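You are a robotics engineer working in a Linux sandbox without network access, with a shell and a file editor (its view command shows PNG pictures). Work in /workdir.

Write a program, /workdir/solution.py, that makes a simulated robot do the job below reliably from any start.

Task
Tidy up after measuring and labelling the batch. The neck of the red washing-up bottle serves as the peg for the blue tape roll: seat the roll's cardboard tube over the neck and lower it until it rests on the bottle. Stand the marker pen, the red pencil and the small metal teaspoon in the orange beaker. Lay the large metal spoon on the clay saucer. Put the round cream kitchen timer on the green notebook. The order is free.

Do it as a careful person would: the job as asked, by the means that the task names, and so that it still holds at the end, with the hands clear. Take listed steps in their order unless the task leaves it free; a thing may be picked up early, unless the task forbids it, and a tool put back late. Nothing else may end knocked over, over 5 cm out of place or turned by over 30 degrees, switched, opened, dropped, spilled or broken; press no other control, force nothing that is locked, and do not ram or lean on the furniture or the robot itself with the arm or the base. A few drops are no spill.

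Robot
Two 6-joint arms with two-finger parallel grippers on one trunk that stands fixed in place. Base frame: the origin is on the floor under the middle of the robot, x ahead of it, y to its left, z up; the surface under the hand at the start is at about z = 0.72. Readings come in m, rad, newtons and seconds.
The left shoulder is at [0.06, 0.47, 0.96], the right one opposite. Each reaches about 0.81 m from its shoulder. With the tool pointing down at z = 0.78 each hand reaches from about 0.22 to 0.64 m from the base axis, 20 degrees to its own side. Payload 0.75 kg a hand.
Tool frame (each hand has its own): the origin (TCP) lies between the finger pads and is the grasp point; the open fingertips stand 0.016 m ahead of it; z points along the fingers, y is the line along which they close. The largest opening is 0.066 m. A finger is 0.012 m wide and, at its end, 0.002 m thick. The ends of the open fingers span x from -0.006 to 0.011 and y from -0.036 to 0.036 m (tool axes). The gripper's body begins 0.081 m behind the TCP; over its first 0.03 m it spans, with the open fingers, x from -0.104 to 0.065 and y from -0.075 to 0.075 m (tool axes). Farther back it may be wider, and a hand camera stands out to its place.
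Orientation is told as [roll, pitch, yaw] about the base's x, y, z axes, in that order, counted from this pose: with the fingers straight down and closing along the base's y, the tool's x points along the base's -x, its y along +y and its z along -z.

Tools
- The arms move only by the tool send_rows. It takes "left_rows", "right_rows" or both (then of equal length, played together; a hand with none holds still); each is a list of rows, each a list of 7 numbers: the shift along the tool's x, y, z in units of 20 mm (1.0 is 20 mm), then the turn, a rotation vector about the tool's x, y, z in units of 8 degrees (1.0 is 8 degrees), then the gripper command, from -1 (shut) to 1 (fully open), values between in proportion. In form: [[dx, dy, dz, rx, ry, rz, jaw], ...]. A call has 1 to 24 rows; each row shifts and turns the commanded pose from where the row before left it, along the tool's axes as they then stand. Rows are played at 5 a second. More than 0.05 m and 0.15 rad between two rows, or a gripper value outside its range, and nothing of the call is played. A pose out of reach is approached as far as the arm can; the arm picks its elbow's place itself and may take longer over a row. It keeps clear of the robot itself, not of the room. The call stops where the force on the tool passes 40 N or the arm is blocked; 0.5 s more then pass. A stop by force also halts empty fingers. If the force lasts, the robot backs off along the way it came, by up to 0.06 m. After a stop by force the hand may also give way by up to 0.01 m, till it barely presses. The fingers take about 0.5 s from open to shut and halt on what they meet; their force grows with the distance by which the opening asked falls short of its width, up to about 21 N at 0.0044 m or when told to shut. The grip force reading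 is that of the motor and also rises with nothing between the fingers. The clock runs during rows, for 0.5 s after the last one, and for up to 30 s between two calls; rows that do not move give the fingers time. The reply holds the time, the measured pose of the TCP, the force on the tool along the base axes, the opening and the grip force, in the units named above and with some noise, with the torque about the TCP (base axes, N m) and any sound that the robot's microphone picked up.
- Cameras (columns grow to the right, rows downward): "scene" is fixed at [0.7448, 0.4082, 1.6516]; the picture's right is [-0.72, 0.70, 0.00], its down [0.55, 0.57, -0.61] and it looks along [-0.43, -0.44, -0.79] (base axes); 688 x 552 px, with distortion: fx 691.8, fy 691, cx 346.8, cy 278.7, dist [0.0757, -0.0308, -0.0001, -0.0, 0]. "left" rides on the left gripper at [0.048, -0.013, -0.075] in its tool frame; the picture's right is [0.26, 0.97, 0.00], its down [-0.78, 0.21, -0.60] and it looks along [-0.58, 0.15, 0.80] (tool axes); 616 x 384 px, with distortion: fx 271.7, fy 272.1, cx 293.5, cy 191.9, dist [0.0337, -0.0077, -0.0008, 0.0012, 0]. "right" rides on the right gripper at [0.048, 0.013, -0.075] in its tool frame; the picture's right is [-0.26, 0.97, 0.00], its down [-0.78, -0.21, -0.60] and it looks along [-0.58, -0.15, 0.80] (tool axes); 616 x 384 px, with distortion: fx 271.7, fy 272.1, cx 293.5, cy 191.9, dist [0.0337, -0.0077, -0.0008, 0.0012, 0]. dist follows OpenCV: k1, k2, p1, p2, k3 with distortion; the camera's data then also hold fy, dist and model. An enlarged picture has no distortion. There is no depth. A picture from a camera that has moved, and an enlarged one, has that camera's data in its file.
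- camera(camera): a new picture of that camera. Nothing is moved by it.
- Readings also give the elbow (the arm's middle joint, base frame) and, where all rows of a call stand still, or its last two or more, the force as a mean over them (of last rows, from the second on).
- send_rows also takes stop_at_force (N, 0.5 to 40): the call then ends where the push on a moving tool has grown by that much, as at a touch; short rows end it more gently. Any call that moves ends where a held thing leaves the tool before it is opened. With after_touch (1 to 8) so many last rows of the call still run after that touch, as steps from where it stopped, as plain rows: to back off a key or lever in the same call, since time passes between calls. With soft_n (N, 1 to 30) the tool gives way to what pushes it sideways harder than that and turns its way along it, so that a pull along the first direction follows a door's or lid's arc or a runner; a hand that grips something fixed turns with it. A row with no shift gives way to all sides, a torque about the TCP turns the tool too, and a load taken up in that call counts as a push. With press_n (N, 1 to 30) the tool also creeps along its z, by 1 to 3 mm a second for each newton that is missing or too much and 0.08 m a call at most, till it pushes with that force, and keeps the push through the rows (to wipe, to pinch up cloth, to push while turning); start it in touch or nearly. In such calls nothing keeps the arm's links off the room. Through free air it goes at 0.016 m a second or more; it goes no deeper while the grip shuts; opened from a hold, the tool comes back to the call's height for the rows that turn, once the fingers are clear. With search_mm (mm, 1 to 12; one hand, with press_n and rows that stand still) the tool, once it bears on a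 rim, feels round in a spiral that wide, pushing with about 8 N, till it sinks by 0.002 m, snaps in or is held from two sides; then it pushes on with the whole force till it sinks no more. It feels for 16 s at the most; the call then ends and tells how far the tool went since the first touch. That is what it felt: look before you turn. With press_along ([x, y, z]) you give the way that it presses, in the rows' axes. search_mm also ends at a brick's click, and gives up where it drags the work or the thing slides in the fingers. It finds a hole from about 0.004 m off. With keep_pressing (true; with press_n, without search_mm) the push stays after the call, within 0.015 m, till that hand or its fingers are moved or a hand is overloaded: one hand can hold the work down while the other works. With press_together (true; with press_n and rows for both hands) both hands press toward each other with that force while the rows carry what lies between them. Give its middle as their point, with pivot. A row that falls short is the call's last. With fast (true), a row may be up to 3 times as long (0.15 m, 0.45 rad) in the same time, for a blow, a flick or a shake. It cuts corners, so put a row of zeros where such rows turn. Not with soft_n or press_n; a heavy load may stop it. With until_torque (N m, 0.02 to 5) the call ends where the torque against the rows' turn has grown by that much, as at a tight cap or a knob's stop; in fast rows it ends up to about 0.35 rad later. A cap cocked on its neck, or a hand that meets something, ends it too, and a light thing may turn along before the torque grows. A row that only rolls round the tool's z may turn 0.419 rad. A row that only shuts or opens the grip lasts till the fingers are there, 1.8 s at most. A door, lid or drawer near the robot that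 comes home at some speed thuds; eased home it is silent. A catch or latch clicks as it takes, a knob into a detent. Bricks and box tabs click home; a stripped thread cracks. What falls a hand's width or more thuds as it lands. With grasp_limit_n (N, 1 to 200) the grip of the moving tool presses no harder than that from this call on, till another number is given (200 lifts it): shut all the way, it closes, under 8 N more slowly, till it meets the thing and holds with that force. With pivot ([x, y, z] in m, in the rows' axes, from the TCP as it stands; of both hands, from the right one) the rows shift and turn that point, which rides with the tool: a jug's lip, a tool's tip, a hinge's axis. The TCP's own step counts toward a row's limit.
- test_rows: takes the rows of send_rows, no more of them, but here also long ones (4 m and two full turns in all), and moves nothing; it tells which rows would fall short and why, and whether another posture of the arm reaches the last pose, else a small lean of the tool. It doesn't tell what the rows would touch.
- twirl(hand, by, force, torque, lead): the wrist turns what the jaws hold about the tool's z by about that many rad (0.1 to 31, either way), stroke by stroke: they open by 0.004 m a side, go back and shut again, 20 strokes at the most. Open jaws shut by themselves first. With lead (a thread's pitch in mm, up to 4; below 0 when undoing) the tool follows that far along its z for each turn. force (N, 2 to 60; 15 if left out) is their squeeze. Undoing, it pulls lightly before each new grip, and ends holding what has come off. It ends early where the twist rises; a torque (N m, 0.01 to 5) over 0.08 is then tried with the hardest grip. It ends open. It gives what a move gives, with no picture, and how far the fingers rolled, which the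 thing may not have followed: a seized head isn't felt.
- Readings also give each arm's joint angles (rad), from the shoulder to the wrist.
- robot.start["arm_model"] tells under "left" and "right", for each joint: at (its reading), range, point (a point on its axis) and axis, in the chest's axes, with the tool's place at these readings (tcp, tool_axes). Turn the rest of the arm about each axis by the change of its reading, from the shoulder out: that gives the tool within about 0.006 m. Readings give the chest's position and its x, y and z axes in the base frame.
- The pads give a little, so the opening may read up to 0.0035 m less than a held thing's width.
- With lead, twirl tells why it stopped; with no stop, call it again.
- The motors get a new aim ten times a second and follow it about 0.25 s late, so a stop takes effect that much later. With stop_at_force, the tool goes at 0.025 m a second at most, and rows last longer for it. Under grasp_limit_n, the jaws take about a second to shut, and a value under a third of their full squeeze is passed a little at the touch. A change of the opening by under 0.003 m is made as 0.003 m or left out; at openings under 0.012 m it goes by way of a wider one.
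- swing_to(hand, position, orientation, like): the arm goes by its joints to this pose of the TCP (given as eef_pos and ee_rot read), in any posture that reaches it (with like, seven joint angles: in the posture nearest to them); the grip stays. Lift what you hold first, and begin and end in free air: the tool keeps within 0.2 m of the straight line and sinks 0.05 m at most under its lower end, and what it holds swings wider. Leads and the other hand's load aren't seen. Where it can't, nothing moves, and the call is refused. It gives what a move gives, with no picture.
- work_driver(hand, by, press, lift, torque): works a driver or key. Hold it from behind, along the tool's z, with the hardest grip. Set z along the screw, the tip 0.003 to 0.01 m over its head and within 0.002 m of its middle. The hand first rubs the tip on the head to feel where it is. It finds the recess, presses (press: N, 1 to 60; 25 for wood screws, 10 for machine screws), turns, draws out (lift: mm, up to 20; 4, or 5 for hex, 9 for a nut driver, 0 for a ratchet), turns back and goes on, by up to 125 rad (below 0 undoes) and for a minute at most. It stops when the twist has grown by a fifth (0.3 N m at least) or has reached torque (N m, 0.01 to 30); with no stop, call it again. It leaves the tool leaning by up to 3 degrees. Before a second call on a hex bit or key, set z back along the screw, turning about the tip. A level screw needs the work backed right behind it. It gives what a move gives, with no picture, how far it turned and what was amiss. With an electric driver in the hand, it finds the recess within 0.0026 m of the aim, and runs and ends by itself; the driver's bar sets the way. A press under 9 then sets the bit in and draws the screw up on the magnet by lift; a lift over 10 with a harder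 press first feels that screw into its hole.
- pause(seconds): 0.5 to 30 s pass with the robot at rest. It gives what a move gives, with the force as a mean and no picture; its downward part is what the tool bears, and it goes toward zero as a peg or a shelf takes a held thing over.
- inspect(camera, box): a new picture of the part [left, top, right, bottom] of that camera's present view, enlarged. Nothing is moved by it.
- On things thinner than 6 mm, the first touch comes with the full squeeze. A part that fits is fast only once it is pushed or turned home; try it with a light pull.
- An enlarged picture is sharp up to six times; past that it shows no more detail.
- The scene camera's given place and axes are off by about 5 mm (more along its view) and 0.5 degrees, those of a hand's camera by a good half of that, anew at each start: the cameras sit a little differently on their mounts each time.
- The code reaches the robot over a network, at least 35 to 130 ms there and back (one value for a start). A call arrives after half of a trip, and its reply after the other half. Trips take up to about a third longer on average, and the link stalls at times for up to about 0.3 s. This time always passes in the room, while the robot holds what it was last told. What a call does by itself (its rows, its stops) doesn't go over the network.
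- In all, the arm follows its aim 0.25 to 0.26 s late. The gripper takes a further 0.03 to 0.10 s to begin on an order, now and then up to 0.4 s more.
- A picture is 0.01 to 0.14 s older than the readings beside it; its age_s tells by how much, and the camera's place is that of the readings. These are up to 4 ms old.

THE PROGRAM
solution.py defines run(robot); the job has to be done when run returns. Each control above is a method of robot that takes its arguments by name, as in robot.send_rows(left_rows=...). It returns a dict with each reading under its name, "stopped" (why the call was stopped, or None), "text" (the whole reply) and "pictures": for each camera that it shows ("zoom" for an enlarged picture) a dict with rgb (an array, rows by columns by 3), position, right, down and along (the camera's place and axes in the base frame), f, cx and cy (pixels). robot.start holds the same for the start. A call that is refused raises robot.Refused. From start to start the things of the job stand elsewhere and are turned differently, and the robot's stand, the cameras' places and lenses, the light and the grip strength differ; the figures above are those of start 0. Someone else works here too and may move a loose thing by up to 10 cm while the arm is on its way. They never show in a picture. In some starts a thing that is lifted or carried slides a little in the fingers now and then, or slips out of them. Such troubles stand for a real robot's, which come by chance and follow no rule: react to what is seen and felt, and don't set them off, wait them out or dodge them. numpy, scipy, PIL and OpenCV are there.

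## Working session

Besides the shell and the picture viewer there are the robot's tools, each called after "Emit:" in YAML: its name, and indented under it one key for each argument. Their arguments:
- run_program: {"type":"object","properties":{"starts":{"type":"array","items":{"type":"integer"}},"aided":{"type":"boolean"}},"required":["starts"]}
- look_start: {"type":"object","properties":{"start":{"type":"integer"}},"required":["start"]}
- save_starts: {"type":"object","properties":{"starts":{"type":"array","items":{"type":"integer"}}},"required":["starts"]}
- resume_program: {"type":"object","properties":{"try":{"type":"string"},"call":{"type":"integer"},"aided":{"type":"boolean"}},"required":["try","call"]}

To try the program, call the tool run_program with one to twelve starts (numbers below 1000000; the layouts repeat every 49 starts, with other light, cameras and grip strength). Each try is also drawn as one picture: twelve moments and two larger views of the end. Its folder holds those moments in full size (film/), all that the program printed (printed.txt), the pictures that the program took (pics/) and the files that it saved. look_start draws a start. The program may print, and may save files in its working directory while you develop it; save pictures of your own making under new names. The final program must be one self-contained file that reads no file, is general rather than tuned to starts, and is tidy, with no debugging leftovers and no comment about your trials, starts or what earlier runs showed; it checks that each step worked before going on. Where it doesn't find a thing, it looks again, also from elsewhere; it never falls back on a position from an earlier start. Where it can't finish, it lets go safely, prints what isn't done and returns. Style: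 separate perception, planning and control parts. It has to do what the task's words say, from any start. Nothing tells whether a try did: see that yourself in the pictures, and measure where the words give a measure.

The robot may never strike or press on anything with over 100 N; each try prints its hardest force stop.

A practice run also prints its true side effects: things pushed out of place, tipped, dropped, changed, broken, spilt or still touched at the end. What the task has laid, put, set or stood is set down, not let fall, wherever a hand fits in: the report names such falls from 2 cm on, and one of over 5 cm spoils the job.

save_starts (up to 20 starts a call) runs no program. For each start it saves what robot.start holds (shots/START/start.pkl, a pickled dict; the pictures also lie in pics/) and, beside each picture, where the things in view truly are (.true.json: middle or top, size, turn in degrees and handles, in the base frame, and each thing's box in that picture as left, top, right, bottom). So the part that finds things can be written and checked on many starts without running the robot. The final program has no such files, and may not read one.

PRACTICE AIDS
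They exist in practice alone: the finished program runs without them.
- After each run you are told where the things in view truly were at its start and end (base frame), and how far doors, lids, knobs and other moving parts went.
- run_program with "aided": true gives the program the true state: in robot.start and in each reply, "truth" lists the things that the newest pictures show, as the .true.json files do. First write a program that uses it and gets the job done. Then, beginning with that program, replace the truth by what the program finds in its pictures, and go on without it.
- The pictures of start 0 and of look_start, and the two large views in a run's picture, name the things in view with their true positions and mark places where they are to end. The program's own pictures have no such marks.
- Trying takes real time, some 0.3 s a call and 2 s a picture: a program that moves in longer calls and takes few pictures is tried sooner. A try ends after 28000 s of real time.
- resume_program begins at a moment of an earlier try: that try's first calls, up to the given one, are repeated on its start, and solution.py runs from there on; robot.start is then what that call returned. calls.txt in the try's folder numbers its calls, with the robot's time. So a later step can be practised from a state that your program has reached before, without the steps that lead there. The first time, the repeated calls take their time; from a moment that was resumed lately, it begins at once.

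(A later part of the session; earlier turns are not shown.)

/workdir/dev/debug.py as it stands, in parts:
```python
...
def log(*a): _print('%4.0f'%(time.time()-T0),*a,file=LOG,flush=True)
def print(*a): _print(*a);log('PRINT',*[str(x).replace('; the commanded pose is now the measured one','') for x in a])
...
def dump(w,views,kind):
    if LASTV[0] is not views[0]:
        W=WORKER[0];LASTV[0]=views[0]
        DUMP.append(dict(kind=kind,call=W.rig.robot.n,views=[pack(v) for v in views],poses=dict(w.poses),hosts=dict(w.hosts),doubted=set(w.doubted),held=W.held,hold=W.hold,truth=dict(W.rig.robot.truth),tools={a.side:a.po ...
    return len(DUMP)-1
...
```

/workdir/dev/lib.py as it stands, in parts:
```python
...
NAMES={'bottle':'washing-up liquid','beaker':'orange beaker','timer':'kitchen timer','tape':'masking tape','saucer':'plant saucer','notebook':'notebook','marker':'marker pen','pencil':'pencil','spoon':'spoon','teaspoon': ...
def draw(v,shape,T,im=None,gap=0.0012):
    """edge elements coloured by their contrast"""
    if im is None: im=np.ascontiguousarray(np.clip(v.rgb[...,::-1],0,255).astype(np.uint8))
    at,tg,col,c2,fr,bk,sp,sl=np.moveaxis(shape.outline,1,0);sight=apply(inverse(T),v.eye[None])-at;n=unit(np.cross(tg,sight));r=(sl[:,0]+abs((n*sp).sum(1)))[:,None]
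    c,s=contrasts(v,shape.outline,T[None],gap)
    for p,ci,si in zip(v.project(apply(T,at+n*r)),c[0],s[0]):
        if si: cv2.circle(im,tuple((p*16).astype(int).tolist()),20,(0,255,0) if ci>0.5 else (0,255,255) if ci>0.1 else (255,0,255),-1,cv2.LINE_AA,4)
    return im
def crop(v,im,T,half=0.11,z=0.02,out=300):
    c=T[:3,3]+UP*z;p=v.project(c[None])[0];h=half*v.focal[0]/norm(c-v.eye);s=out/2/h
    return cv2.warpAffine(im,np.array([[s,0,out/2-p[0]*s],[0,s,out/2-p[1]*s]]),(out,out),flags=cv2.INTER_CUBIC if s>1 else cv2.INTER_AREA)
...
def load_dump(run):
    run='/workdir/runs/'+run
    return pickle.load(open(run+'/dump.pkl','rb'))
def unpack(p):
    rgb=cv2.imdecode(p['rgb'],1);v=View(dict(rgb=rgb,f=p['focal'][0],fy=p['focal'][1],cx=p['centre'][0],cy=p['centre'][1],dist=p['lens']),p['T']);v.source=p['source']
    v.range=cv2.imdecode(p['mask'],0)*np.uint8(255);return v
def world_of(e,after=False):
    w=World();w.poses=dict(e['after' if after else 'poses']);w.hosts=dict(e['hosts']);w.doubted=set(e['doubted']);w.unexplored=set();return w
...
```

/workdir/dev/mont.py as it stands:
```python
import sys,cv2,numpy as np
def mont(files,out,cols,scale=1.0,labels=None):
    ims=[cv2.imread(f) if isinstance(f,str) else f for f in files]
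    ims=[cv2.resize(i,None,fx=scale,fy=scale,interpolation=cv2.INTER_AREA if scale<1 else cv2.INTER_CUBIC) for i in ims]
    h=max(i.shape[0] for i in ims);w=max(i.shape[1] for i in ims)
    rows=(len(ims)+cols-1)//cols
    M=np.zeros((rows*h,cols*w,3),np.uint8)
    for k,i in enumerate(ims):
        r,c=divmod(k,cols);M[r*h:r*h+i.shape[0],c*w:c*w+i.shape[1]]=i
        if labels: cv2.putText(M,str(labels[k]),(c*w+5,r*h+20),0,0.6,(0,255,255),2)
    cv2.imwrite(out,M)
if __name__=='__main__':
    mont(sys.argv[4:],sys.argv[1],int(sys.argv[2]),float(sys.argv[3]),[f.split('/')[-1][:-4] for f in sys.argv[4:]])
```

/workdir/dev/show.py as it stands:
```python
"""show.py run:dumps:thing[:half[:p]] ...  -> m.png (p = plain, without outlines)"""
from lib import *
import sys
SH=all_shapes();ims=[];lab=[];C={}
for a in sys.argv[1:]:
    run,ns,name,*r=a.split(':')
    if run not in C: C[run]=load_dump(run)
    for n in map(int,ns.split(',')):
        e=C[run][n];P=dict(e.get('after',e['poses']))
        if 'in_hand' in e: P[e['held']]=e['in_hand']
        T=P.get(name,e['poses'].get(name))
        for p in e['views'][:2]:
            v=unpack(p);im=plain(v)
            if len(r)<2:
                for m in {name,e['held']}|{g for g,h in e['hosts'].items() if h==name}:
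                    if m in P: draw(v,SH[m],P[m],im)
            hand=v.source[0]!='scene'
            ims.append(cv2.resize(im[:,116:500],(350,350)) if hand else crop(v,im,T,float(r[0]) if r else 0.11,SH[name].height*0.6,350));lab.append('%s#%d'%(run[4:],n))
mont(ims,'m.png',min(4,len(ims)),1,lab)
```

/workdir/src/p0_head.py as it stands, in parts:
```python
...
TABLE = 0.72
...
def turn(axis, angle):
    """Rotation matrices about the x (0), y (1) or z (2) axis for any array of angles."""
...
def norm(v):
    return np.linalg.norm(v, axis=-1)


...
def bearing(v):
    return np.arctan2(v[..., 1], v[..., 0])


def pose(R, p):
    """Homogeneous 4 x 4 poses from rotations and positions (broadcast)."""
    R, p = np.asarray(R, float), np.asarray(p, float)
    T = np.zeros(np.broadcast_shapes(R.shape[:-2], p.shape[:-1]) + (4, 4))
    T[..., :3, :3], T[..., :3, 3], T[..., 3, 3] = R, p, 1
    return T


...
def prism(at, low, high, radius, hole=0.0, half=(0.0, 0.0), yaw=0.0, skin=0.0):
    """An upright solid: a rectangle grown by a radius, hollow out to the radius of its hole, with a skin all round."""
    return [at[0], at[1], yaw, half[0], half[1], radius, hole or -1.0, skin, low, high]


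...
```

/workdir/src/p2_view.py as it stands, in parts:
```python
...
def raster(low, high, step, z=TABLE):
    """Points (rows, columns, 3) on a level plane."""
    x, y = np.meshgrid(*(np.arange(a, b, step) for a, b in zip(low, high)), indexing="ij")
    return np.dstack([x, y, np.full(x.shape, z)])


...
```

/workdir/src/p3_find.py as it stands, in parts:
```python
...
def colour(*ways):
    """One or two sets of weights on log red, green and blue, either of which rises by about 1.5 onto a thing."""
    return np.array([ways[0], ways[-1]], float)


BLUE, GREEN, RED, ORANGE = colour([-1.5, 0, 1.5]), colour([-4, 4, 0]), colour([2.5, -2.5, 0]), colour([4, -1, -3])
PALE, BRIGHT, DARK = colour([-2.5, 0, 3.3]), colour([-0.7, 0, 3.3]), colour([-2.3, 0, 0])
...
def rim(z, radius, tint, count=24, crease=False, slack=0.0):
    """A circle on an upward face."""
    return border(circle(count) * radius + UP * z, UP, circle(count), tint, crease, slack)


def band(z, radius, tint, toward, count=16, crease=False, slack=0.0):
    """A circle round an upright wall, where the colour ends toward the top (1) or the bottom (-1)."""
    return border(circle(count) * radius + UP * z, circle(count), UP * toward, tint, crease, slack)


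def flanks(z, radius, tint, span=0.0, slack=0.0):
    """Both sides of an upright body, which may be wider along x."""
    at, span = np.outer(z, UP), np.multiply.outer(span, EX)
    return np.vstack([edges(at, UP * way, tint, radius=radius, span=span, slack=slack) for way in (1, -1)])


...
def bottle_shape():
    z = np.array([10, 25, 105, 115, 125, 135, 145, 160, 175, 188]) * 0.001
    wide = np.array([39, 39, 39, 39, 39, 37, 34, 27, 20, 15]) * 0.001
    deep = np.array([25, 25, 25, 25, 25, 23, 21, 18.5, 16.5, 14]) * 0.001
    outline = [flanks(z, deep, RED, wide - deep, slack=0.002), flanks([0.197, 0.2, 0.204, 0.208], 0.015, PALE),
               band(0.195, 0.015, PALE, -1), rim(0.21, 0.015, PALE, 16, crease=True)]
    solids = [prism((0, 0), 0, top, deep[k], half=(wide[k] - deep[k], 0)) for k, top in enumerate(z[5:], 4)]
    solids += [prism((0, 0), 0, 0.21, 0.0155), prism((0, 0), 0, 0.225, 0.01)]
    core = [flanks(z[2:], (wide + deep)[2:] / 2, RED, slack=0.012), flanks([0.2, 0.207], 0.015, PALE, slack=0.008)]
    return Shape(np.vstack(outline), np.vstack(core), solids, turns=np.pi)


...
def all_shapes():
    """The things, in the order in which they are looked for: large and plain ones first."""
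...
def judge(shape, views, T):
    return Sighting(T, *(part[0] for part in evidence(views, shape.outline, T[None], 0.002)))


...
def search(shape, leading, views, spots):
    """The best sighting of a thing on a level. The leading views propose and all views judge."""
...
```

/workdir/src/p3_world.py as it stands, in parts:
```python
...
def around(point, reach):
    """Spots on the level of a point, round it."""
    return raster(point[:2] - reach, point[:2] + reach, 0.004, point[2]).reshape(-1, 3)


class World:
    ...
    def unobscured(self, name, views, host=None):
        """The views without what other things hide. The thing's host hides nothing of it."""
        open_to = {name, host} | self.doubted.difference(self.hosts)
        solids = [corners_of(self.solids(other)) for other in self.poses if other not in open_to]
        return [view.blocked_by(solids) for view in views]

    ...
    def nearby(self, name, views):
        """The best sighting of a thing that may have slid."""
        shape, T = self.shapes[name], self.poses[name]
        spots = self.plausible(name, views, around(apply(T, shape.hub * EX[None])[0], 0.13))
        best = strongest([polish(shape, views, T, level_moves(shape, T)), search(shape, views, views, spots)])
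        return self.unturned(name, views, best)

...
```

```bash
cd /workdir/dev && cat > t80.py <<'E'
from lib import *
D=load_dump('059_start172')
for n,e in enumerate(D[:14]):
    P=e.get('after',e['poses']);t=e['truth'].get(NAMES['bottle'])
    print(n,e['kind'],e['call'],len(e['views']),'bottle',None if 'bottle' not in P else (np.round(P['bottle'][:2,3]*1000,1),round(np.degrees(bearing(P['bottle'][:3,0])))),t and (t['centre'],t.get('yaw')))
e=D[8];P=e.get('after',e['poses'])
for k,v in NAMES.items():
    if k in P and v in e['truth']: print(k,np.round((P[k][:2,3]-e['truth'][v]['centre'][:2])*1000,1))
E
python t80.py; python show.py 059_start172:9,10,11,12:bottle:0.13
```

```text
0 find 13 1 bottle (array([629.8, 131.6]), 72) ([0.639, 0.137, 0.832], 78.0)
1 track 72 1 bottle (array([629.8, 131.6]), 72) ([0.639, 0.137, 0.832], 78.0)
2 track 81 2 bottle (array([629.8, 131.6]), 72) ([0.639, 0.137, 0.832], 78.0)
3 track 85 2 bottle (array([629.8, 131.6]), 72) ([0.639, 0.137, 0.832], 78.0)
4 hand 97 2 bottle (array([629.8, 131.6]), 72) ([0.639, 0.137, 0.832], 78.0)
5 hand 100 2 bottle (array([629.8, 131.6]), 72) ([0.639, 0.137, 0.832], 78.0)
6 track 104 2 bottle (array([629.8, 131.6]), 72) ([0.639, 0.137, 0.832], 78.0)
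7 track 127 1 bottle (array([629.8, 131.6]), 72) ([0.639, 0.137, 0.832], 78.0)
8 track 131 2 bottle (array([629.8, 131.6]), 72) ([0.639, 0.137, 0.832], 78.0)
9 track 135 2 bottle (array([629.8, 131.6]), 72) ([0.639, 0.137, 0.832], 78.0)
10 hand 146 2 bottle (array([629.9, 131.5]), 73) ([0.639, 0.137, 0.832], 78.0)
11 track 151 2 bottle (array([629.9, 131.5]), 73) ([0.639, 0.137, 0.832], 78.0)
12 track 172 1 bottle (array([629.9, 131.5]), 73) ([0.637, 0.137, 0.833], 82.0)
13 track 175 2 bottle (array([629.9, 131.5]), 73) ([0.637, 0.137, 0.833], 82.0)
bottle [-9.2 -5.4]
beaker [ 0.  -0.5]
timer [ 0.4 -1.8]
tape [-0.6 -1. ]
saucer [-1.3 -0.7]
notebook [-0.9 -2.1]
marker [-0.6 -3.2]
pencil [-0.7 -0.9]
spoon [-0.9 -2.2]
teaspoon [ 0.4 -1.3]
```

View /workdir/dev/m.png

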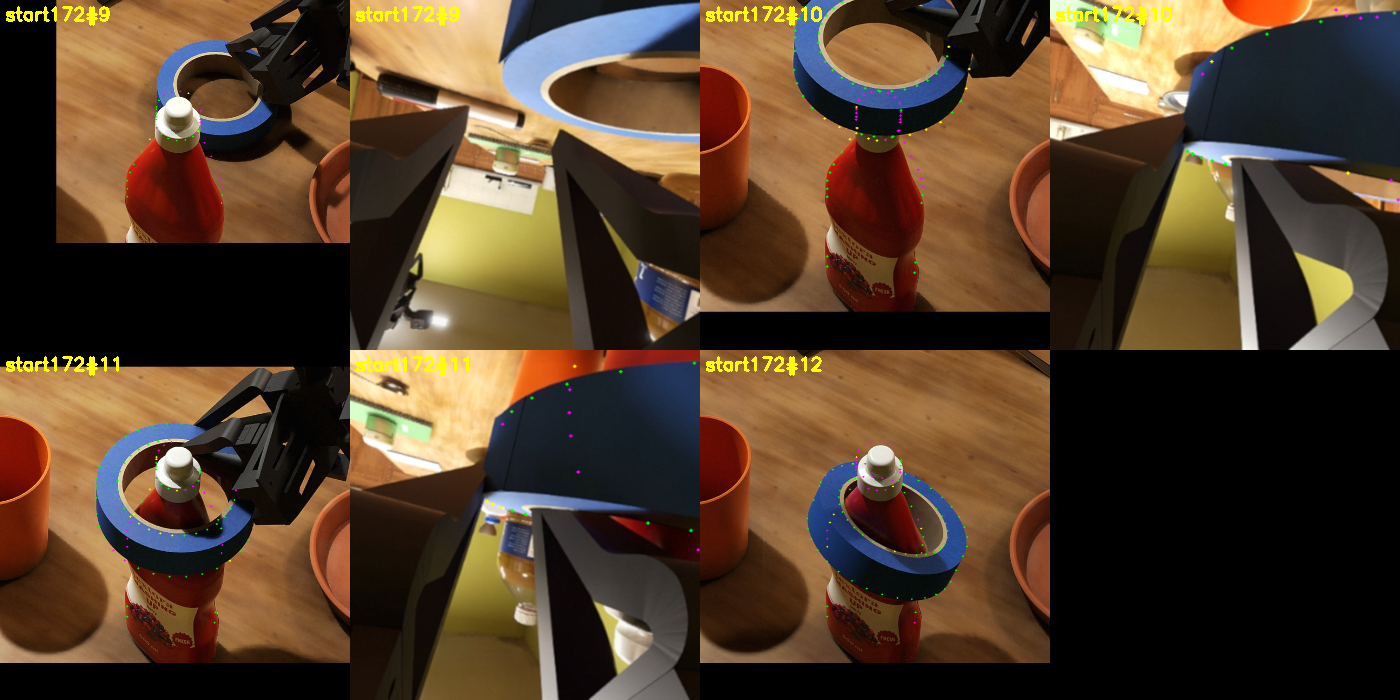

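```bash
cd /workdir/dev && cat > t81.py <<'E'
from lib import *
D=load_dump('059_start172');SH=all_shapes();s=SH['bottle'];ims=[];lab=[]
for n in (0,1,7):
    e=D[n];P=e.get('after',e['poses']);v=unpack(e['views'][0]);T=P['bottle']
    Tt=pose(turn(2,np.radians(78)),[0.639,0.137,TABLE])
    b=search(s,[v],[v],around(T[:3,3],0.03))
    for nm,X in (('bel',T),('true',Tt),('best',b.T)):
        j=judge(s,[v],X);print(n,nm,np.round(X[:2,3]*1000,1),round(np.degrees(bearing(X[:3,0]))),'%.2f/%.2f'%(j.fit,j.shown))
        ims.append(crop(v,draw(v,s,X),T,0.13,0.11,400));lab.append('%d %s'%(n,nm))
mont(ims,'m.png',3,1,lab)
E
python t81.py; ls ../runs/059_start172; head -c 1500 ../runs/059_start172/printed.txt
```

```text
0 bel [629.8 131.6] 72 0.32/0.88
0 true [639. 137.] 78 0.25/0.88
0 best [632.3 130.2] 166 0.55/0.88
1 bel [629.8 131.6] 72 0.52/0.88
1 true [639. 137.] 78 0.43/0.88
1 best [628.6 130.3] 77 0.54/0.88
7 bel [629.8 131.6] 72 0.51/0.88
7 true [639. 137.] 78 0.43/0.88
7 best [628.1 129.8] 168 0.54/0.88
calls.txt
dump.pkl
film
film.png
lags.pkl
log.txt
pics
printed.txt
solution.py
the left arm was stopped: stopped in row 5 (left hand): the held thing left the tool; the commanded pose is now the measured one
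```

View /workdir/dev/m.png

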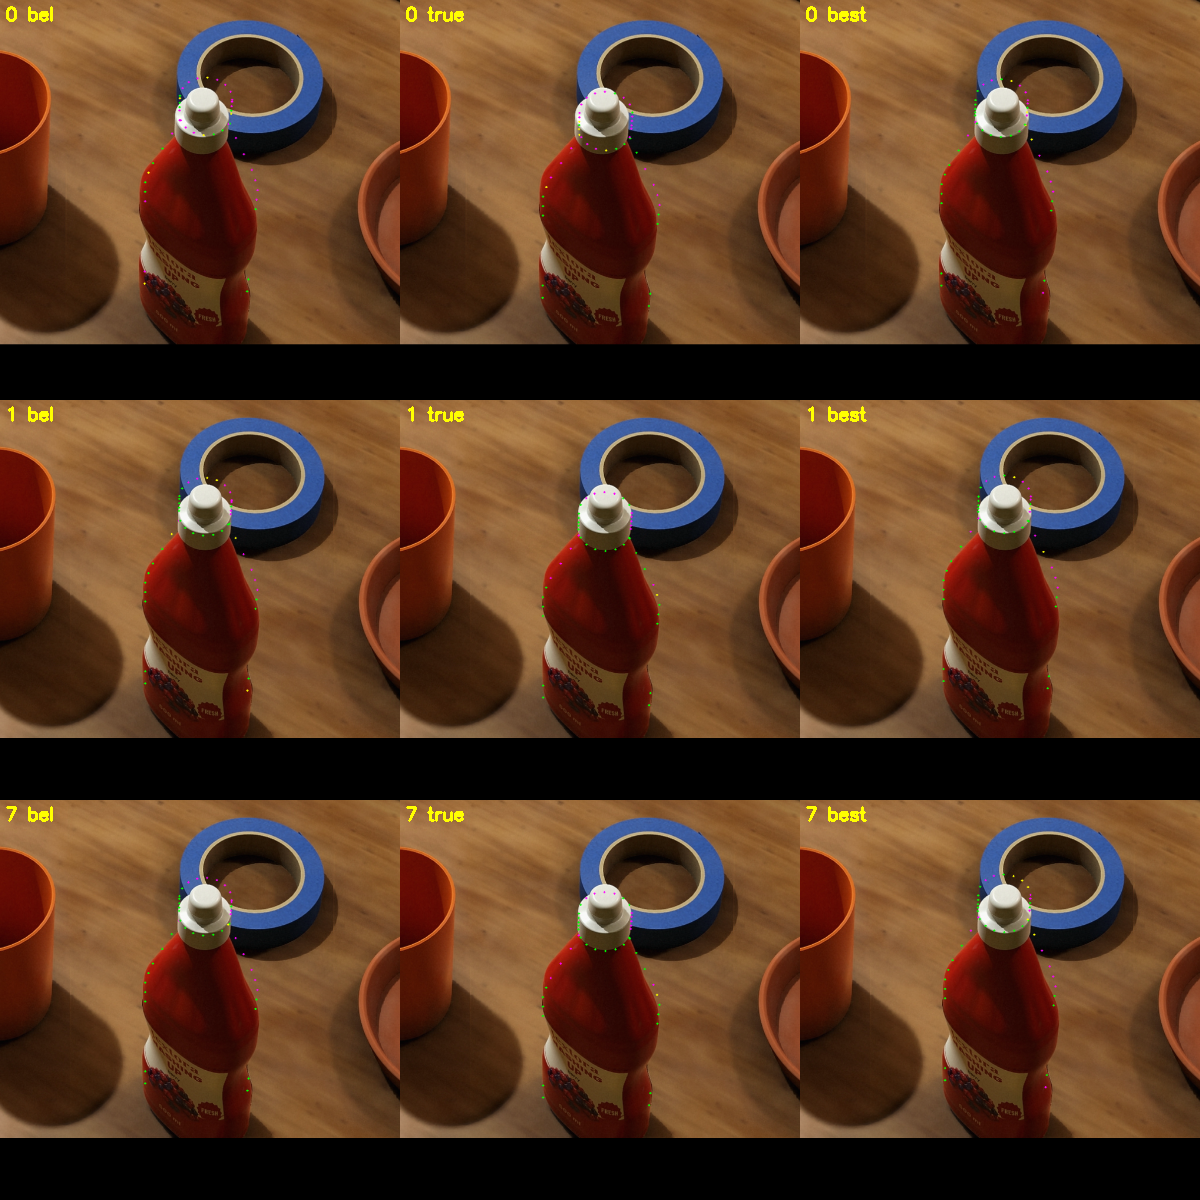

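```bash
cd /workdir/dev && cat > t82.py <<'E'
from lib import *
import glob,os,sys
from multiprocessing import Pool
def shape(tint):
    s=bottle_shape()
    z = np.array([10, 25, 105, 115, 125, 135, 145, 160, 175, 188]) * 0.001
    wide = np.array([39, 39, 39, 39, 39, 37, 34, 27, 20, 15]) * 0.001
    deep = np.array([25, 25, 25, 25, 25, 23, 21, 18.5, 16.5, 14]) * 0.001
    outline = [flanks(z, deep, RED, wide - deep, slack=0.002), flanks([0.197, 0.2, 0.204, 0.208], 0.015, tint),
               band(0.195, 0.015, PALE, -1), rim(0.21, 0.015, tint, 16, crease=True)]
    core = [flanks(z[2:], (wide + deep)[2:] / 2, RED, slack=0.012), flanks([0.2, 0.207], 0.015, tint, slack=0.008)]
    s.outline=np.vstack(outline);s.core=np.vstack(core);return s
V=[shape(PALE),shape(colour(PALE[0],-DARK[0])),shape(colour(PALE[0],[0,2,0])),shape(colour(PALE[0],[1.2,0,0])),shape(colour([0,2.5,0]))]
def one(run):
    try: D=load_dump(run)
    except Exception: return
    if len(D)<2: return
    e=D[1]
    if not e.get('truth') or 'after' not in e or NAMES['bottle'] not in e['truth']: return
    P=e['after'];t=e['truth'][NAMES['bottle']]
    ref=[k for k in ('beaker','saucer') if k in P and NAMES[k] in e['truth']]
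    g=np.mean([P[k][:2,3]-e['truth'][NAMES[k]]['centre'][:2] for k in ref],0)
    try: v=unpack(e['views'][0])
    except Exception: return
    c=np.array([*t['centre'][:2],TABLE]);out=[norm(P['bottle'][:2,3]-g-c[:2])*1000]
    for s in V:
        b=search(s,[v],[v],raster(*s.region,0.004).reshape(-1,3));out+=[norm(b.T[:2,3]-g-c[:2])*1000,b.fit]
    return run,out
runs=[os.path.basename(os.path.dirname(p)) for p in sorted(glob.glob('/workdir/runs/0[3-9]*/dump.pkl'))]
print(len(runs))
with Pool(os.cpu_count()) as p: R=[r for r in p.map(one,runs) if r]
A=np.array([o for _,o in R]);print(len(A))
for r,o in R:
    if max(o[:1]+o[1::2])>3.5: print(r,np.round(o,2))
print('median',np.median(A,0));print('p90',np.percentile(A,90,0));print('max',A.max(0));print('min',A.min(0))
E
nproc; OMP_NUM_THREADS=1 timeout 570 python t82.py
```

```text
2
106multiprocessing.pool.RemoteTraceback: 
"""
Traceback (most recent call last):
  File "/workdir/dev/t82.py", line 25, in one
    c=np.array([*t['centre'][:2],TABLE]);out=[norm(P['bottle'][:2,3]-g-c[:2])*1000]
                                                   ~^^^^^^^^^^
KeyError: 'bottle'
"""

The above exception was the direct cause of the following exception:

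Traceback (most recent call last):
  File "/workdir/dev/t82.py", line 31, in <module>
    with Pool(os.cpu_count()) as p: R=[r for r in p.map(one,runs) if r]
                                                  ~~~~~^^^^^^^^^^
KeyError: 'bottle'
```

```bash
cd /workdir/dev && sed -i "s/if not e.get('truth') or 'after' not in e or/if not e.get('truth') or 'bottle' not in e.get('after',{}) or/" t82.py && OMP_NUM_THREADS=1 timeout 570 python t82.py
```

```text
106
104
039_start3 [ 0.38  9.27  0.51 16.05  0.53 16.15  0.52  9.92  0.52 15.82  0.51]
041_start3 [ 0.23  9.81  0.51 15.91  0.52 15.98  0.52  9.81  0.52 16.23  0.51]
042_start3 [ 0.27  9.06  0.51 15.94  0.52 15.94  0.52  9.21  0.51 15.88  0.51]
044_start106 [0.59 3.52 0.82 3.78 0.82 3.78 0.82 3.68 0.82 3.67 0.79]
044_start98 [1.12 4.12 0.81 4.12 0.81 4.12 0.81 4.12 0.81 3.85 0.79]
050_start153 [1.13 4.   0.79 4.08 0.79 4.08 0.79 3.92 0.79 3.92 0.78]
050_start154 [1.94 3.6  0.9  3.78 0.9  3.78 0.9  3.78 0.9  3.72 0.9 ]
052_start167 [1.59 6.33 0.51 6.33 0.52 6.33 0.51 6.33 0.52 6.57 0.49]
052_start169 [ 1.06 16.58  0.51 18.46  0.54 18.25  0.53 17.84  0.54 18.43  0.48]
052_start196 [1.99 2.63 0.48 6.1  0.5  5.98 0.5  6.1  0.5  0.95 0.52]
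059_start172 [ 9.74 12.23  0.55  0.89  0.78  0.95  0.75  0.95  0.75  0.97  0.75]
median [0.805 1.152 0.751 1.125 0.758 1.143 0.758 1.139 0.757 1.075 0.713]
p90 [1.352 3.261 0.842 2.701 0.843 2.788 0.843 3.137 0.842 3.064 0.831]
max [ 9.738 16.583  0.907 18.462  0.911 18.248  0.91  17.837  0.912 18.434  0.909]
min [0.098 0.086 0.48  0.086 0.499 0.086 0.498 0.086 0.499 0.036 0.479]
```

```bash
cd /workdir && python - <<'E'
import re
p='src/p3_find.py';s=open(p).read()
old=s[s.index("    outline = [flanks(z, deep, RED, wide - deep"):s.index("    solids = [prism((0, 0), 0, top, deep[k]")]
new='''    white = colour(PALE[0], -DARK[0])
    outline = [flanks(z, deep, RED, wide - deep, slack=0.002), flanks([0.197, 0.2, 0.204, 0.208], 0.015, white),
               band(0.195, 0.015, PALE, -1), rim(0.21, 0.015, white, 16, crease=True)]
'''
s=s.replace(old,new).replace("flanks([0.2, 0.207], 0.015, PALE, slack=0.008)]","flanks([0.2, 0.207], 0.015, white, slack=0.008)]")
open(p,'w').write(s)
E
sed -n '/^def bottle_shape/,/^def notebook/p' src/p3_find.py
cd dev && cat > t83.py <<'E'
import glob,re,os
R=[]
for p in sorted(glob.glob('/workdir/runs/0[4-9]*/log.txt')):
    L=open(p).read().split('\n')
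    for i,l in enumerate(L):
        if 'confirm tape' in l:
            m=re.search(r'tilt (\d+)',l)
            prev=[x for x in L[:i] if 'lower' in x][-1]
            sd=[x for x in L[:i] if 'set_down' in x][-1]
            if m: R.append((int(m.group(1)),os.path.basename(os.path.dirname(p)),prev[5:].strip(),sd[5:].strip()))
            break
R.sort()
print([r[0] for r in R])
for r in R[-12:]: print(*r)
E
python t83.py
```

```text
def bottle_shape():
    z = np.array([10, 25, 105, 115, 125, 135, 145, 160, 175, 188]) * 0.001
    wide = np.array([39, 39, 39, 39, 39, 37, 34, 27, 20, 15]) * 0.001
    deep = np.array([25, 25, 25, 25, 25, 23, 21, 18.5, 16.5, 14]) * 0.001
    white = colour(PALE[0], -DARK[0])
    outline = [flanks(z, deep, RED, wide - deep, slack=0.002), flanks([0.197, 0.2, 0.204, 0.208], 0.015, white),
               band(0.195, 0.015, PALE, -1), rim(0.21, 0.015, white, 16, crease=True)]
    solids = [prism((0, 0), 0, top, deep[k], half=(wide[k] - deep[k], 0)) for k, top in enumerate(z[5:], 4)]
    solids += [prism((0, 0), 0, 0.21, 0.0155), prism((0, 0), 0, 0.225, 0.01)]
    core = [flanks(z[2:], (wide + deep)[2:] / 2, RED, slack=0.012), flanks([0.2, 0.207], 0.015, white, slack=0.008)]
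    return Shape(np.vstack(outline), np.vstack(core), solids, turns=np.pi)


def notebook_shape():Traceback (most recent call last):
  File "/workdir/dev/t83.py", line 8, in <module>
    prev=[x for x in L[:i] if 'lower' in x][-1]
         ~~~~~~~~~~~~~~~~~~~~~~~~~~~~~~~~~~^^^^
IndexError: list index out of range
```

```bash
cd /workdir/dev && sed -i "s/prev=\[x for x in L\[:i\] if 'lower' in x\]\[-1\]/prev=(['']+[x for x in L[:i] if 'lower' in x])[-1]/; s/sd=\[x for x in L\[:i\] if 'set_down' in x\]\[-1\]/sd=(['']+[x for x in L[:i] if 'set_down' in x])[-1]/" t83.py && python t83.py; cat ../src/p6_ctrl.py
```

```text
[0, 0, 0, 0, 0, 0, 0, 1, 1, 1, 1, 1, 1, 1, 1, 1, 1, 1, 1, 1, 1, 1, 1, 1, 1, 1, 1, 1, 2, 2, 2, 2, 2, 2, 2, 2, 2, 2, 2, 2, 3, 3, 3, 3, 3, 3, 3, 3, 4, 4, 4, 4, 4, 4, 4, 4, 4, 4, 4, 5, 5, 5, 5, 5, 5, 6, 6, 6, 7, 7, 7, 7, 8, 8, 8, 9, 9, 10, 12, 12, 13, 14, 15, 15, 17, 19, 25, 27]
9 049_start148 lower 1/4 1/5 2/5 2/5 miss 0,-1,1 set_down call 160 w  true 590,232,138 yaw -37.0 tilt 9 thought 590,231,140
10 059_start181 lower 1/5 3/6 4/4 2/4 miss -0,0,2 set_down call 214 w  true 626,-3,138 yaw -178.0 tilt 10 thought 630,-3,140
12 042_start3  set_down call 130 w  true 564,90,140 yaw -115.0 tilt 12 thought 564,86,140
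12 049_start147 lower 1/5 2/6 2/6 2/5 miss 0,-0,0 set_down call 150 w  true 594,-9,138 yaw -139.0 tilt 12 thought 602,-8,140
13 044_start109 lower 0/5 -0/5 0/5 miss -1,-1,0 set_down call 195 w  true 566,187,138 yaw -138.0 tilt 13 thought 567,190,140
14 044_start102 lower 0/5 -1/5 -1/5 6/8 miss 1,-1,5 set_down call 170 w  true 629,101,138 yaw -77.0 tilt 14 thought 634,101,140
15 040_start5  set_down call 104 w  true 662,98,138 yaw 146.0 tilt 15 thought 661,96,140
15 045_start113 lower 3/5 2/4 -1/5 3/7 miss -1,-1,3 set_down call 150 w  true 617,37,138 yaw -118.0 tilt 15 thought 622,39,140
17 040_start2  set_down call 116 w  true 567,43,139 yaw -96.0 tilt 15 thought 574,43,140
19 041_start3  set_down call 134 w  true 565,81,138 yaw -124.0 tilt 19 thought 564,85,140
25 059_start172 lower 0/4 -1/4 2/6 1/5 miss 1,2,1 set_down call 159 w  true 629,141,137 yaw -85.0 tilt 25 thought 630,132,140
27 044_start110 lower 1/4 2/5 2/4 2/4 miss 0,-1,1 set_down call 143 w  true 560,186,137 yaw 175.0 tilt 27 thought 573,198,140


# ======================================================================================
# Control
# ======================================================================================

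class Arm:
    """Moves one arm by its joints, making up for the play that friction leaves in them."""

    SIGNS = {"left": np.array([-1, 1, 1, -1, 1, -1]), "right": np.ones(6)}
    SLACK = np.array([0.001, 0.001, 0.0012, 0.003, 0.003, 0.005])
    FRICTION = np.array([0.0025, 0.0117, 0.007, 0.0035, 0.004, 0.0035])
    FRICTION_BY_LOAD = np.array([0, 0.0046, 0, 0, 0, 0])
    DROOP_BY_LOAD = np.array([0, 0.0114, 0.0058, 0.0084, 0.004, 0])

    def __init__(self, rig, side):
        self.rig, self.side = rig, side
        self.shoulder = np.array([0.06, 0.47 if side == "left" else -0.47, 0.96])
        self.nominal = self.model = Kinematics(self.shoulder)
        self.aim, self.jaw, self.bias = self.q, 1.0, np.zeros(6)
        self.lag, self.adrift = self.usual_lag(self.q), False

    def reading(self, name):
        return self.rig.reply[f"{self.side}_{name}"]

    @property
    def read_pose(self):
        return pose(Rotation.from_euler("xyz", self.reading("ee_rot")).as_matrix() @ DOWN, self.reading("eef_pos"))

    @property
    def q(self):
        """Joint readings, sharpened by the finer reading of the tool's pose."""
        q = np.delete(self.reading("joint angles"), 2) * self.SIGNS[self.side]
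        weight = np.r_[[1.0] * 3, [4.0] * 3]
        J = self.nominal.jacobian(q) * weight[:, None]
        miss = twist_between(self.nominal.forward(q), self.read_pose) * weight
        return q + np.linalg.solve(J.T @ J + 0.1 * np.eye(6), J.T @ miss)

    @property
    def pose(self):
        return self.model.forward(self.q)

    @property
    def opening(self):
        return self.reading("gripper_width")

    def rows(self, aims):
        T = self.nominal.forward(np.vstack([self.aim, aims]))
        step = inverse(T[:-1]) @ T[1:]
        return np.c_[step[:, :3, 3] / 0.02, to_rotvec(step[:, :3, :3]) / np.radians(8), np.full(len(step), self.jaw)]

    def play(self, aims):
        """Send joint aims, one for each row."""
        for first in range(0, len(aims), 24):
            part = aims[first:first + 24]
            self.rig.call("send_rows", **{f"{self.side}_rows": self.rows(part).tolist()})
            self.aim = part[-1]
            if self.rig.reply["stopped"]:
                self.aim, self.lag, self.adrift = self.q, self.usual_lag(self.q), True
                raise Trouble(f"the {self.side} arm was stopped: {self.rig.reply['stopped']}")

    def usual_lag(self, q):
        """Reading minus aim, for joints that last moved backward and forward. The bias is learnt on longer moves."""
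        loads = Kinematics.loads(q)
        friction = self.FRICTION + self.FRICTION_BY_LOAD * np.abs(loads)
        return self.bias + self.DROOP_BY_LOAD * loads + np.outer([1, -1], friction)

    def in_rows(self, start, end):
        """Aims from one to another in even steps, each short enough for a row."""
        for parts in range(1, 100):
            aims = np.linspace(start, end, parts + 1)
            T = self.nominal.forward(aims)
            twists = twist_between(T[:-1], T[1:])
            short = norm(twists[:, :3]).max() < 0.145 and norm(twists[:, 3:]).max() < 0.048
            if short and np.abs(aims[1] - start).max() < 0.2:
                return list(aims[1:])

    def follow(self, path, speed=0.2):
        """Go through postures at a speed (m/s), starting and ending softly."""
        corners = np.vstack([self.q, path])
        along = np.r_[0, np.cumsum(effort(np.diff(corners, axis=0)) + 1e-9)]
        count = int(1.25 * along[-1] / (0.2 * speed)) + 1
        pace = np.minimum(np.minimum(np.arange(count) + 0.5, count - 0.5 - np.arange(count)), 2.5)
        marks = np.cumsum(pace) / pace.sum() * along[-1]
        aims, reached, way = [self.aim], corners[0].copy(), np.zeros(6)
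        for mark in marks:
            q = np.array([np.interp(mark, along, joint) for joint in corners.T])
            moves = np.abs(q - reached) > self.SLACK
            way[moves], reached[moves] = np.sign(q - reached)[moves], q[moves]
            gone = np.clip(mark / 0.1 - 0.5, 0, 1)
            lag = (1 - gone) * self.lag + gone * self.usual_lag(q)
            aims += self.in_rows(aims[-1], np.where(way == 0, aims[-1], reached - np.where(way > 0, lag[1], lag[0])))
        self.play(np.array(aims[1:]))
        surprise = np.where(way == 0, 0, self.q - self.aim - np.where(way > 0, lag[1], lag[0]))
        self.lag = lag + surprise
        self.adrift |= effort(self.lag - self.usual_lag(q)).max() > 0.03
        self.bias += 0.3 * gone * np.clip(surprise, -0.01, 0.01)

    def settle(self, T, within=0.0012, tries=6):
        """Correct the last millimetres toward a pose, asking less with each try. Position counts more than turn."""
        weight = np.r_[[0.06] * 3, [1.0] * 3]
        for allowed in within + 0.0003 * np.arange(tries):
            miss = twist_between(self.pose, T) * weight
            if norm(miss[3:]) < allowed and norm(miss[:3]) < 1.5 * allowed:
                return
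            J = self.model.jacobian(self.q) * weight[:, None]
            self.follow([self.q + np.linalg.solve(J.T @ J + 0.04 ** 2 * np.eye(6), J.T @ miss)], 0.05)

    def lower(self, T):
        """Go down to a pose in short steps, or till the load meets something. Tells how far above the pose that is."""
        lag = self.lag
        for q in line(self.model, self.q, T, 0.007):
            self.lag = lag
            self.follow([q], 0.04)
            if self.pose[2, 3] - self.model.forward(q)[2, 3] > 0.0025 and self.reading("contact_force")[2] > 13:
                break
        self.ease_off()
        return max(self.pose[2, 3] - T[2, 3], 0.0)

    def ease_off(self):
        """Stay on whatever the tool has met, but press no more than friction takes up."""
        self.lag = self.usual_lag(self.q)
        self.play(np.array(self.in_rows(self.aim, self.q - np.clip(self.q - self.aim, self.lag[1], self.lag[0]))))

    def retake_aim(self):
        """After a stop or a hold-up the robot's aim is not known exactly; a swing on the spot sets it anew."""
        q = self.q
        T = self.nominal.forward(q)
        turned = Rotation.from_matrix(T[:3, :3] @ DOWN).as_euler("xyz")
        joints = np.insert(q * self.SIGNS[self.side], 2, 0)
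        self.rig.call("swing_to", hand=self.side, position=T[:3, 3].tolist(), orientation=turned.tolist(),
                      like=joints.tolist())
        self.aim, self.lag, self.adrift = q, self.usual_lag(q), False

    def set_jaws(self, opening):
        self.jaw = 2 * np.clip(opening / FULL_OPENING, 0, 1) - 1
        self.play(np.array([self.aim] * 2))

    def balls(self):
        """Balls that cover the whole arm as it stands."""
        hand = carried(self.pose, np.vstack(hand_balls(self.side, self.opening)))
        return np.vstack([hand, link_balls(self.model, self.q)])


class Rig:
    """The robot: its arms, its cameras and what is known of their errors."""

    def __init__(self, robot):
        self.robot, self.reply = robot, robot.start
        self.arms = {side: Arm(self, side) for side in SIDES}
        pictures = robot.start["pictures"]
        mounts = {side: inverse(arm.read_pose) @ told_pose(pictures[side]) for side, arm in self.arms.items()}
        shoulders = {side: arm.shoulder for side, arm in self.arms.items()}
        self.calibration = Calibration(told_pose(pictures["scene"]), shoulders, mounts)
        self.overview = View(pictures["scene"], self.calibration.scene)
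        self.lenses = {side: View(pictures[side], mounts[side]) for side in SIDES}
        for side, lens in self.lenses.items():
            lens.hide(np.vstack(hand_balls(side, FULL_OPENING)))
        self.grain, self.cameras = None, []

    def ask(self, name, **arguments):
        try:
            return getattr(self.robot, name)(**arguments)
        except self.robot.Refused as refusal:
            raise Trouble(f"the robot refused {name}: {refusal}") from refusal

    def call(self, name, **arguments):
        self.reply = self.ask(name, **arguments)

    def view(self, picture, side, q=None):
        """A view without the arms. Its camera's pose keeps up with the calibration."""
        view = View(picture, self.calibration.camera(side, q))
        self.cameras.append((view.T, side, q))
        for arm in self.arms.values():
            view.hide(arm.balls())
        return view

    def scene_view(self, points, enlarged=None):
        """An enlarged scene picture round these points, put together from parts where one is too coarse."""
        pixels, size = self.overview.project(points), self.overview.size
        pixels = np.clip(pixels[pixels[:, 0] > -999], 0, size)
        low, high = pixels.min(0), pixels.max(0)
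        part = (size * np.clip(((high - low) / size).max(), 1 / 6, 1 / (enlarged or 1))).astype(int)
        starts = [np.linspace(a, b - s, int(np.ceil((b - a - s) / (s - 8))) + 1) if b - a > s + 1 else [(a + b - s) / 2]
                  for a, b, s in zip(low, high, part)]
        corners = [np.clip(corner, 0, size - part).astype(int) for corner in product(*starts)]
        counts = [((pixels >= c) & (pixels <= c + part)).all(1).sum() for c in corners]
        pictures = [self.ask("inspect", camera="scene", box=np.r_[c, c + part].tolist())["pictures"]["zoom"]
                    for c, count in zip(corners, counts) if count >= 0.1 * max(counts)]
        return self.view(stitched(pictures), "scene")

    def glance(self, arm):
        return self.view(self.ask("camera", camera=arm.side)["pictures"][arm.side], arm.side, arm.q)

    def hand_view(self, arm):
        """A picture from a hand. Where it shows enough of the table, it also improves the calibration."""
        view = self.glance(arm)
        scene, doubt = self.calibration.scene, self.calibration.doubt(arm.side, arm.q)
        rays = self.grain.register(view, scene, doubt, 55) or self.grain.register(view, scene, 0.01 + 1.5 * doubt, 90)
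        if rays:
            self.calibration.add(arm.side, arm.q, *rays)
            for each in self.arms.values():
                each.model = self.calibration.model(each.side)
            for T, side, q in self.cameras:
                T[:] = self.calibration.camera(side, q)
        return view
```

```bash
cd /workdir && grep -n -A14 "PLAN tape" runs/044_start110/log.txt | head -40; cd dev; sed -i 's/^V=\[.*/V=[shape(colour(PALE[0],-DARK[0]))]/' t82.py; python - <<'E'
from lib import *
D=load_dump('044_start110')
for n,e in enumerate(D[:14]):
    P=e.get('after',e['poses']);t=e['truth'].get(NAMES['bottle'])
    print(n,e['kind'],e['call'],len(e['views']),'bottle',None if 'bottle' not in P else (np.round(P['bottle'][:2,3]*1000,1),round(np.degrees(bearing(P['bottle'][:3,0])))),t and (t['centre'],t.get('yaw')))
E
```

```text
12: 311 PLAN tape  left 1.3 [0.59 0.01 0.63]
13- 330   #8 track tape here 0.90/1.1 other 0.91 by 1 at 389,192,0 yaw 0 moved 0.4  
14- 336    shut call 120 w 18.0 tcp 416,153,26
15- 339    take call 121 w 18.0 true 392,189,62 yaw 179.0 tilt 0 
16- 349   #9 in hand 0.99 resid 1,-2,-2 tilt+0 -> shift 1,-1,1 swing 1 resid -0,-1,-0 tilt+1
17- 350   #9 track bottle here 0.30/0.3 other 0.58 by 78 at 573,198,0 yaw 4 moved 77.9  true 560,197,112 yaw 0.0 tilt 0
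18: 350 PLAN tape  left 0.8 [0.74 0.15 0.95]
19- 355   #10 in hand 0.99 resid 15,-1,1 tilt-0
20- 374    lower 1/4 2/5 2/4 2/4 miss 0,-1,1
21- 380    set_down call 143 w  true 560,186,137 yaw 175.0 tilt 27 thought 573,198,140
22- 402   #12 confirm tape  tilt 27 0.91 at 559,191,128 yaw 3 moved 22.6  true 560,186,137 yaw 175.0 tilt 27
23- 405 PLAN spoon  left 1.4 [0.68 0.73 0.48]
24- 419   #13 track spoon here 0.71/1.4 other 0.76 by 1 at 236,223,0 yaw 97 moved 0.8  
25- 427   #14 track spoon here 0.67/1.3 other 0.68 by 0 at 236,223,0 yaw 97 moved 0.2  
26- 434    shut call 176 w 8.8 tcp 244,181,19
27- 437    take call 177 w 1.7 true 243,225,58 yaw 86.0 tilt 73 
28- 438 PLAN spoon  left 1.4 [0.14 0.69 0.47]
29- 452   #15 in hand 0.90 resid -3,2,-1 tilt+0 -> shift -3,-2,1 swing 0 resid 0,0,-2 tilt+0
30- 452   #15 track saucer here 0.93/1.3 other 0.93 by 0 at 462,348,0 yaw 0 moved 0.4  
31- 460   #16 track saucer here 0.90/1.3 other 0.91 by 1 at 463,348,0 yaw 0 moved 0.4  
32- 467    lower -1/7 -1/7 -1/4 -1/6 miss 1,-1,-1
0 find 11 1 bottle (array([557.2, 196.2]), -169) ([0.56, 0.197, 0.832], 0.0)
1 track 65 1 bottle (array([557.2, 196.2]), -169) ([0.56, 0.197, 0.832], 0.0)
2 track 68 2 bottle (array([557.2, 196.2]), -169) ([0.56, 0.197, 0.832], 0.0)
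3 track 72 2 bottle (array([557.2, 196.2]), -169) ([0.56, 0.197, 0.832], 0.0)
4 hand 81 2 bottle (array([557.2, 196.2]), -169) ([0.56, 0.197, 0.832], 0.0)
5 track 86 2 bottle (array([557.2, 196.2]), -169) ([0.56, 0.197, 0.832], 0.0)
6 track 107 1 bottle (array([557.2, 196.2]), -169) ([0.56, 0.197, 0.832], 0.0)
7 track 111 2 bottle (array([557.2, 196.2]), -169) ([0.56, 0.197, 0.832], 0.0)
8 track 115 2 bottle (array([557.2, 196.2]), -169) ([0.56, 0.197, 0.832], 0.0)
9 hand 126 2 bottle (array([573.1, 197.7]), 4) ([0.56, 0.197, 0.832], 0.0)
10 hand 129 2 bottle (array([573.1, 197.7]), 4) ([0.56, 0.197, 0.832], 0.0)
11 track 135 2 bottle (array([573.1, 197.7]), 4) ([0.563, 0.197, 0.833], 0.0)
12 track 161 1 bottle (array([573.1, 197.7]), 4) ([0.561, 0.193, 0.832], 7.0)
13 track 164 2 bottle (array([573.1, 197.7]), 4) ([0.561, 0.193, 0.832], 7.0)
```

```bash
cd /workdir/dev && cat > t84.py <<'E'
from lib import *
import glob,os,sys
from multiprocessing import Pool
def shape(tint):
    s=bottle_shape()
    z = np.array([10, 25, 105, 115, 125, 135, 145, 160, 175, 188]) * 0.001
    wide = np.array([39, 39, 39, 39, 39, 37, 34, 27, 20, 15]) * 0.001
    deep = np.array([25, 25, 25, 25, 25, 23, 21, 18.5, 16.5, 14]) * 0.001
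    outline = [flanks(z, deep, RED, wide - deep, slack=0.002), flanks([0.197, 0.2, 0.204, 0.208], 0.015, tint),
               band(0.195, 0.015, PALE, -1), rim(0.21, 0.015, tint, 16, crease=True)]
    core = [flanks(z[2:], (wide + deep)[2:] / 2, RED, slack=0.012), flanks([0.2, 0.207], 0.015, tint, slack=0.008)]
    s.outline=np.vstack(outline);s.core=np.vstack(core);return s
V=[shape(PALE),bottle_shape()]
def one(run):
    try: D=load_dump(run)
    except Exception: return []
    R=[]
    for n,e in enumerate(D):
        if e['held']!='tape' or len(e['views'])<2 or not e.get('truth') or 'bottle' not in e['poses']: continue
        t=e['truth'][NAMES['bottle']];P=e['poses']
        g=np.mean([P[k][:2,3]-e['truth'][NAMES[k]]['centre'][:2] for k in ('beaker','saucer') if k in P],0)
        if norm(g)>0.006: continue
        w=world_of(e);w.poses['tape']=e.get('in_hand',e.get('after',P)['tape'])
        T=pose(turn(2,np.radians(t['yaw'])),[*(t['centre'][:2]+g),TABLE]);w.poses['bottle']=T
        views=w.unobscured('bottle',[unpack(p) for p in e['views']]);o=[]
        for s in V:
            w.shapes['bottle']=s;h=judge(s,views,T)
            if h.shown<0.25: break
            b=w.nearby('bottle',views);o+=[h.fit,b.fit,norm(b.T[:2,3]-T[:2,3])*1000]
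        else: R.append((run,n,o))
    return R
runs=[os.path.basename(os.path.dirname(p)) for p in sorted(glob.glob('/workdir/runs/0[4-9]*/dump.pkl'))]
with Pool(2) as p: R=sum(p.map(one,runs),[])
A=np.array([o for *_,o in R]);print(len(A))
for r,n,o in R:
    if (o[2]>4 and o[1]>max(o[0]+0.12,0.52)) or (o[5]>4 and o[4]>max(o[3]+0.12,0.52)): print(r,n,np.round(o,2))
print('median',np.median(A,0));print('p10',np.percentile(A,10,0));print('p90',np.percentile(A,90,0))
E
OMP_NUM_THREADS=1 timeout 570 python t84.py
```

```text
86
041_start57 9 [0.53 0.69 6.52 0.53 0.69 6.52]
043_start50 9 [0.43 0.58 8.12 0.43 0.58 8.12]
043_start57 9 [0.55 0.7  6.83 0.55 0.7  6.83]
044_start106 9 [0.68 0.87 4.06 0.68 0.88 3.92]
044_start106 10 [0.67 0.85 4.42 0.67 0.85 4.13]
044_start110 9 [ 0.43  0.59 15.44  0.43  0.6  15.39]
046_start119 14 [ 0.27  0.57 18.4   0.66  0.73  7.5 ]
046_start121 11 [ 0.23  0.48 22.99  0.63  0.78  6.47]
051_start161 14 [ 0.37  0.69 13.99  0.37  0.69 13.99]
051_start161 15 [ 0.37  0.72 15.2   0.37  0.72 15.2 ]
052_start196 9 [0.38 0.57 4.82 0.38 0.57 4.82]
056_start33 9 [ 0.31  0.59 11.96  0.68  0.81  1.47]
median [0.587 0.713 1.887 0.628 0.754 2.004]
p10 [0.359 0.52  0.876 0.431 0.595 0.964]
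p90 [0.759 0.848 8.15  0.788 0.856 7.162]
```

```bash
cd /workdir/dev && grep -A16 "PLAN tape" ../runs/051_start161/log.txt | head -24; python show.py 044_start110:9,10:bottle:0.15 051_start161:14,15:bottle:0.15 043_start50:9:bottle:0.15 043_start57:9:bottle:0.15
```

```text
 340 PLAN tape  left 1.2 [0.88 0.95 0.57]
 363    shut call 165 w 17.9 tcp 417,134,27
 365    take call 166 w 17.9 true 383,103,63 yaw -176.0 tilt 0 
 375   #14 in hand 0.96 resid 2,1,1 tilt+1 -> shift 0,2,1 swing 1 resid 1,-1,2 tilt+1
 375   #14 track bottle at 527,95,0 yaw -2 moved 3.5  
 379   #15 in hand 0.96 resid 0,-1,2 tilt+1
 400    lower -1/4 -0/5 2/3 2/4 miss -0,-2,1
 404    set_down call 188 w  true 527,97,141 yaw -154.0 tilt 1 thought 527,95,140
 418   #17 confirm tape 0 tilt 1 0.91 at 528,93,128 yaw -2 moved 1.4  
 421 PLAN spoon  left 0.1 [0.57 0.49 0.14]
 441    shut call 213 w 10.1 tcp 288,155,16
 444    take call 214 w 10.1 true 288,107,61 yaw -88.0 tilt 0 
 456   #20 in hand 0.94 resid -0,-1,1 tilt+0
 474    lower 0/5 -0/5 -0/4 0/6 0/5 miss -0,-1,0
 478    set_down call 232 w  true 473,289,26 yaw -2.0 tilt 8 thought 477,287,23
 493   #22 confirm spoon 0.82 at 477,286,15 yaw -0 moved 3.0  
 496 PLAN teaspoon  right 0.2 [0.6  0.46 0.39]
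```

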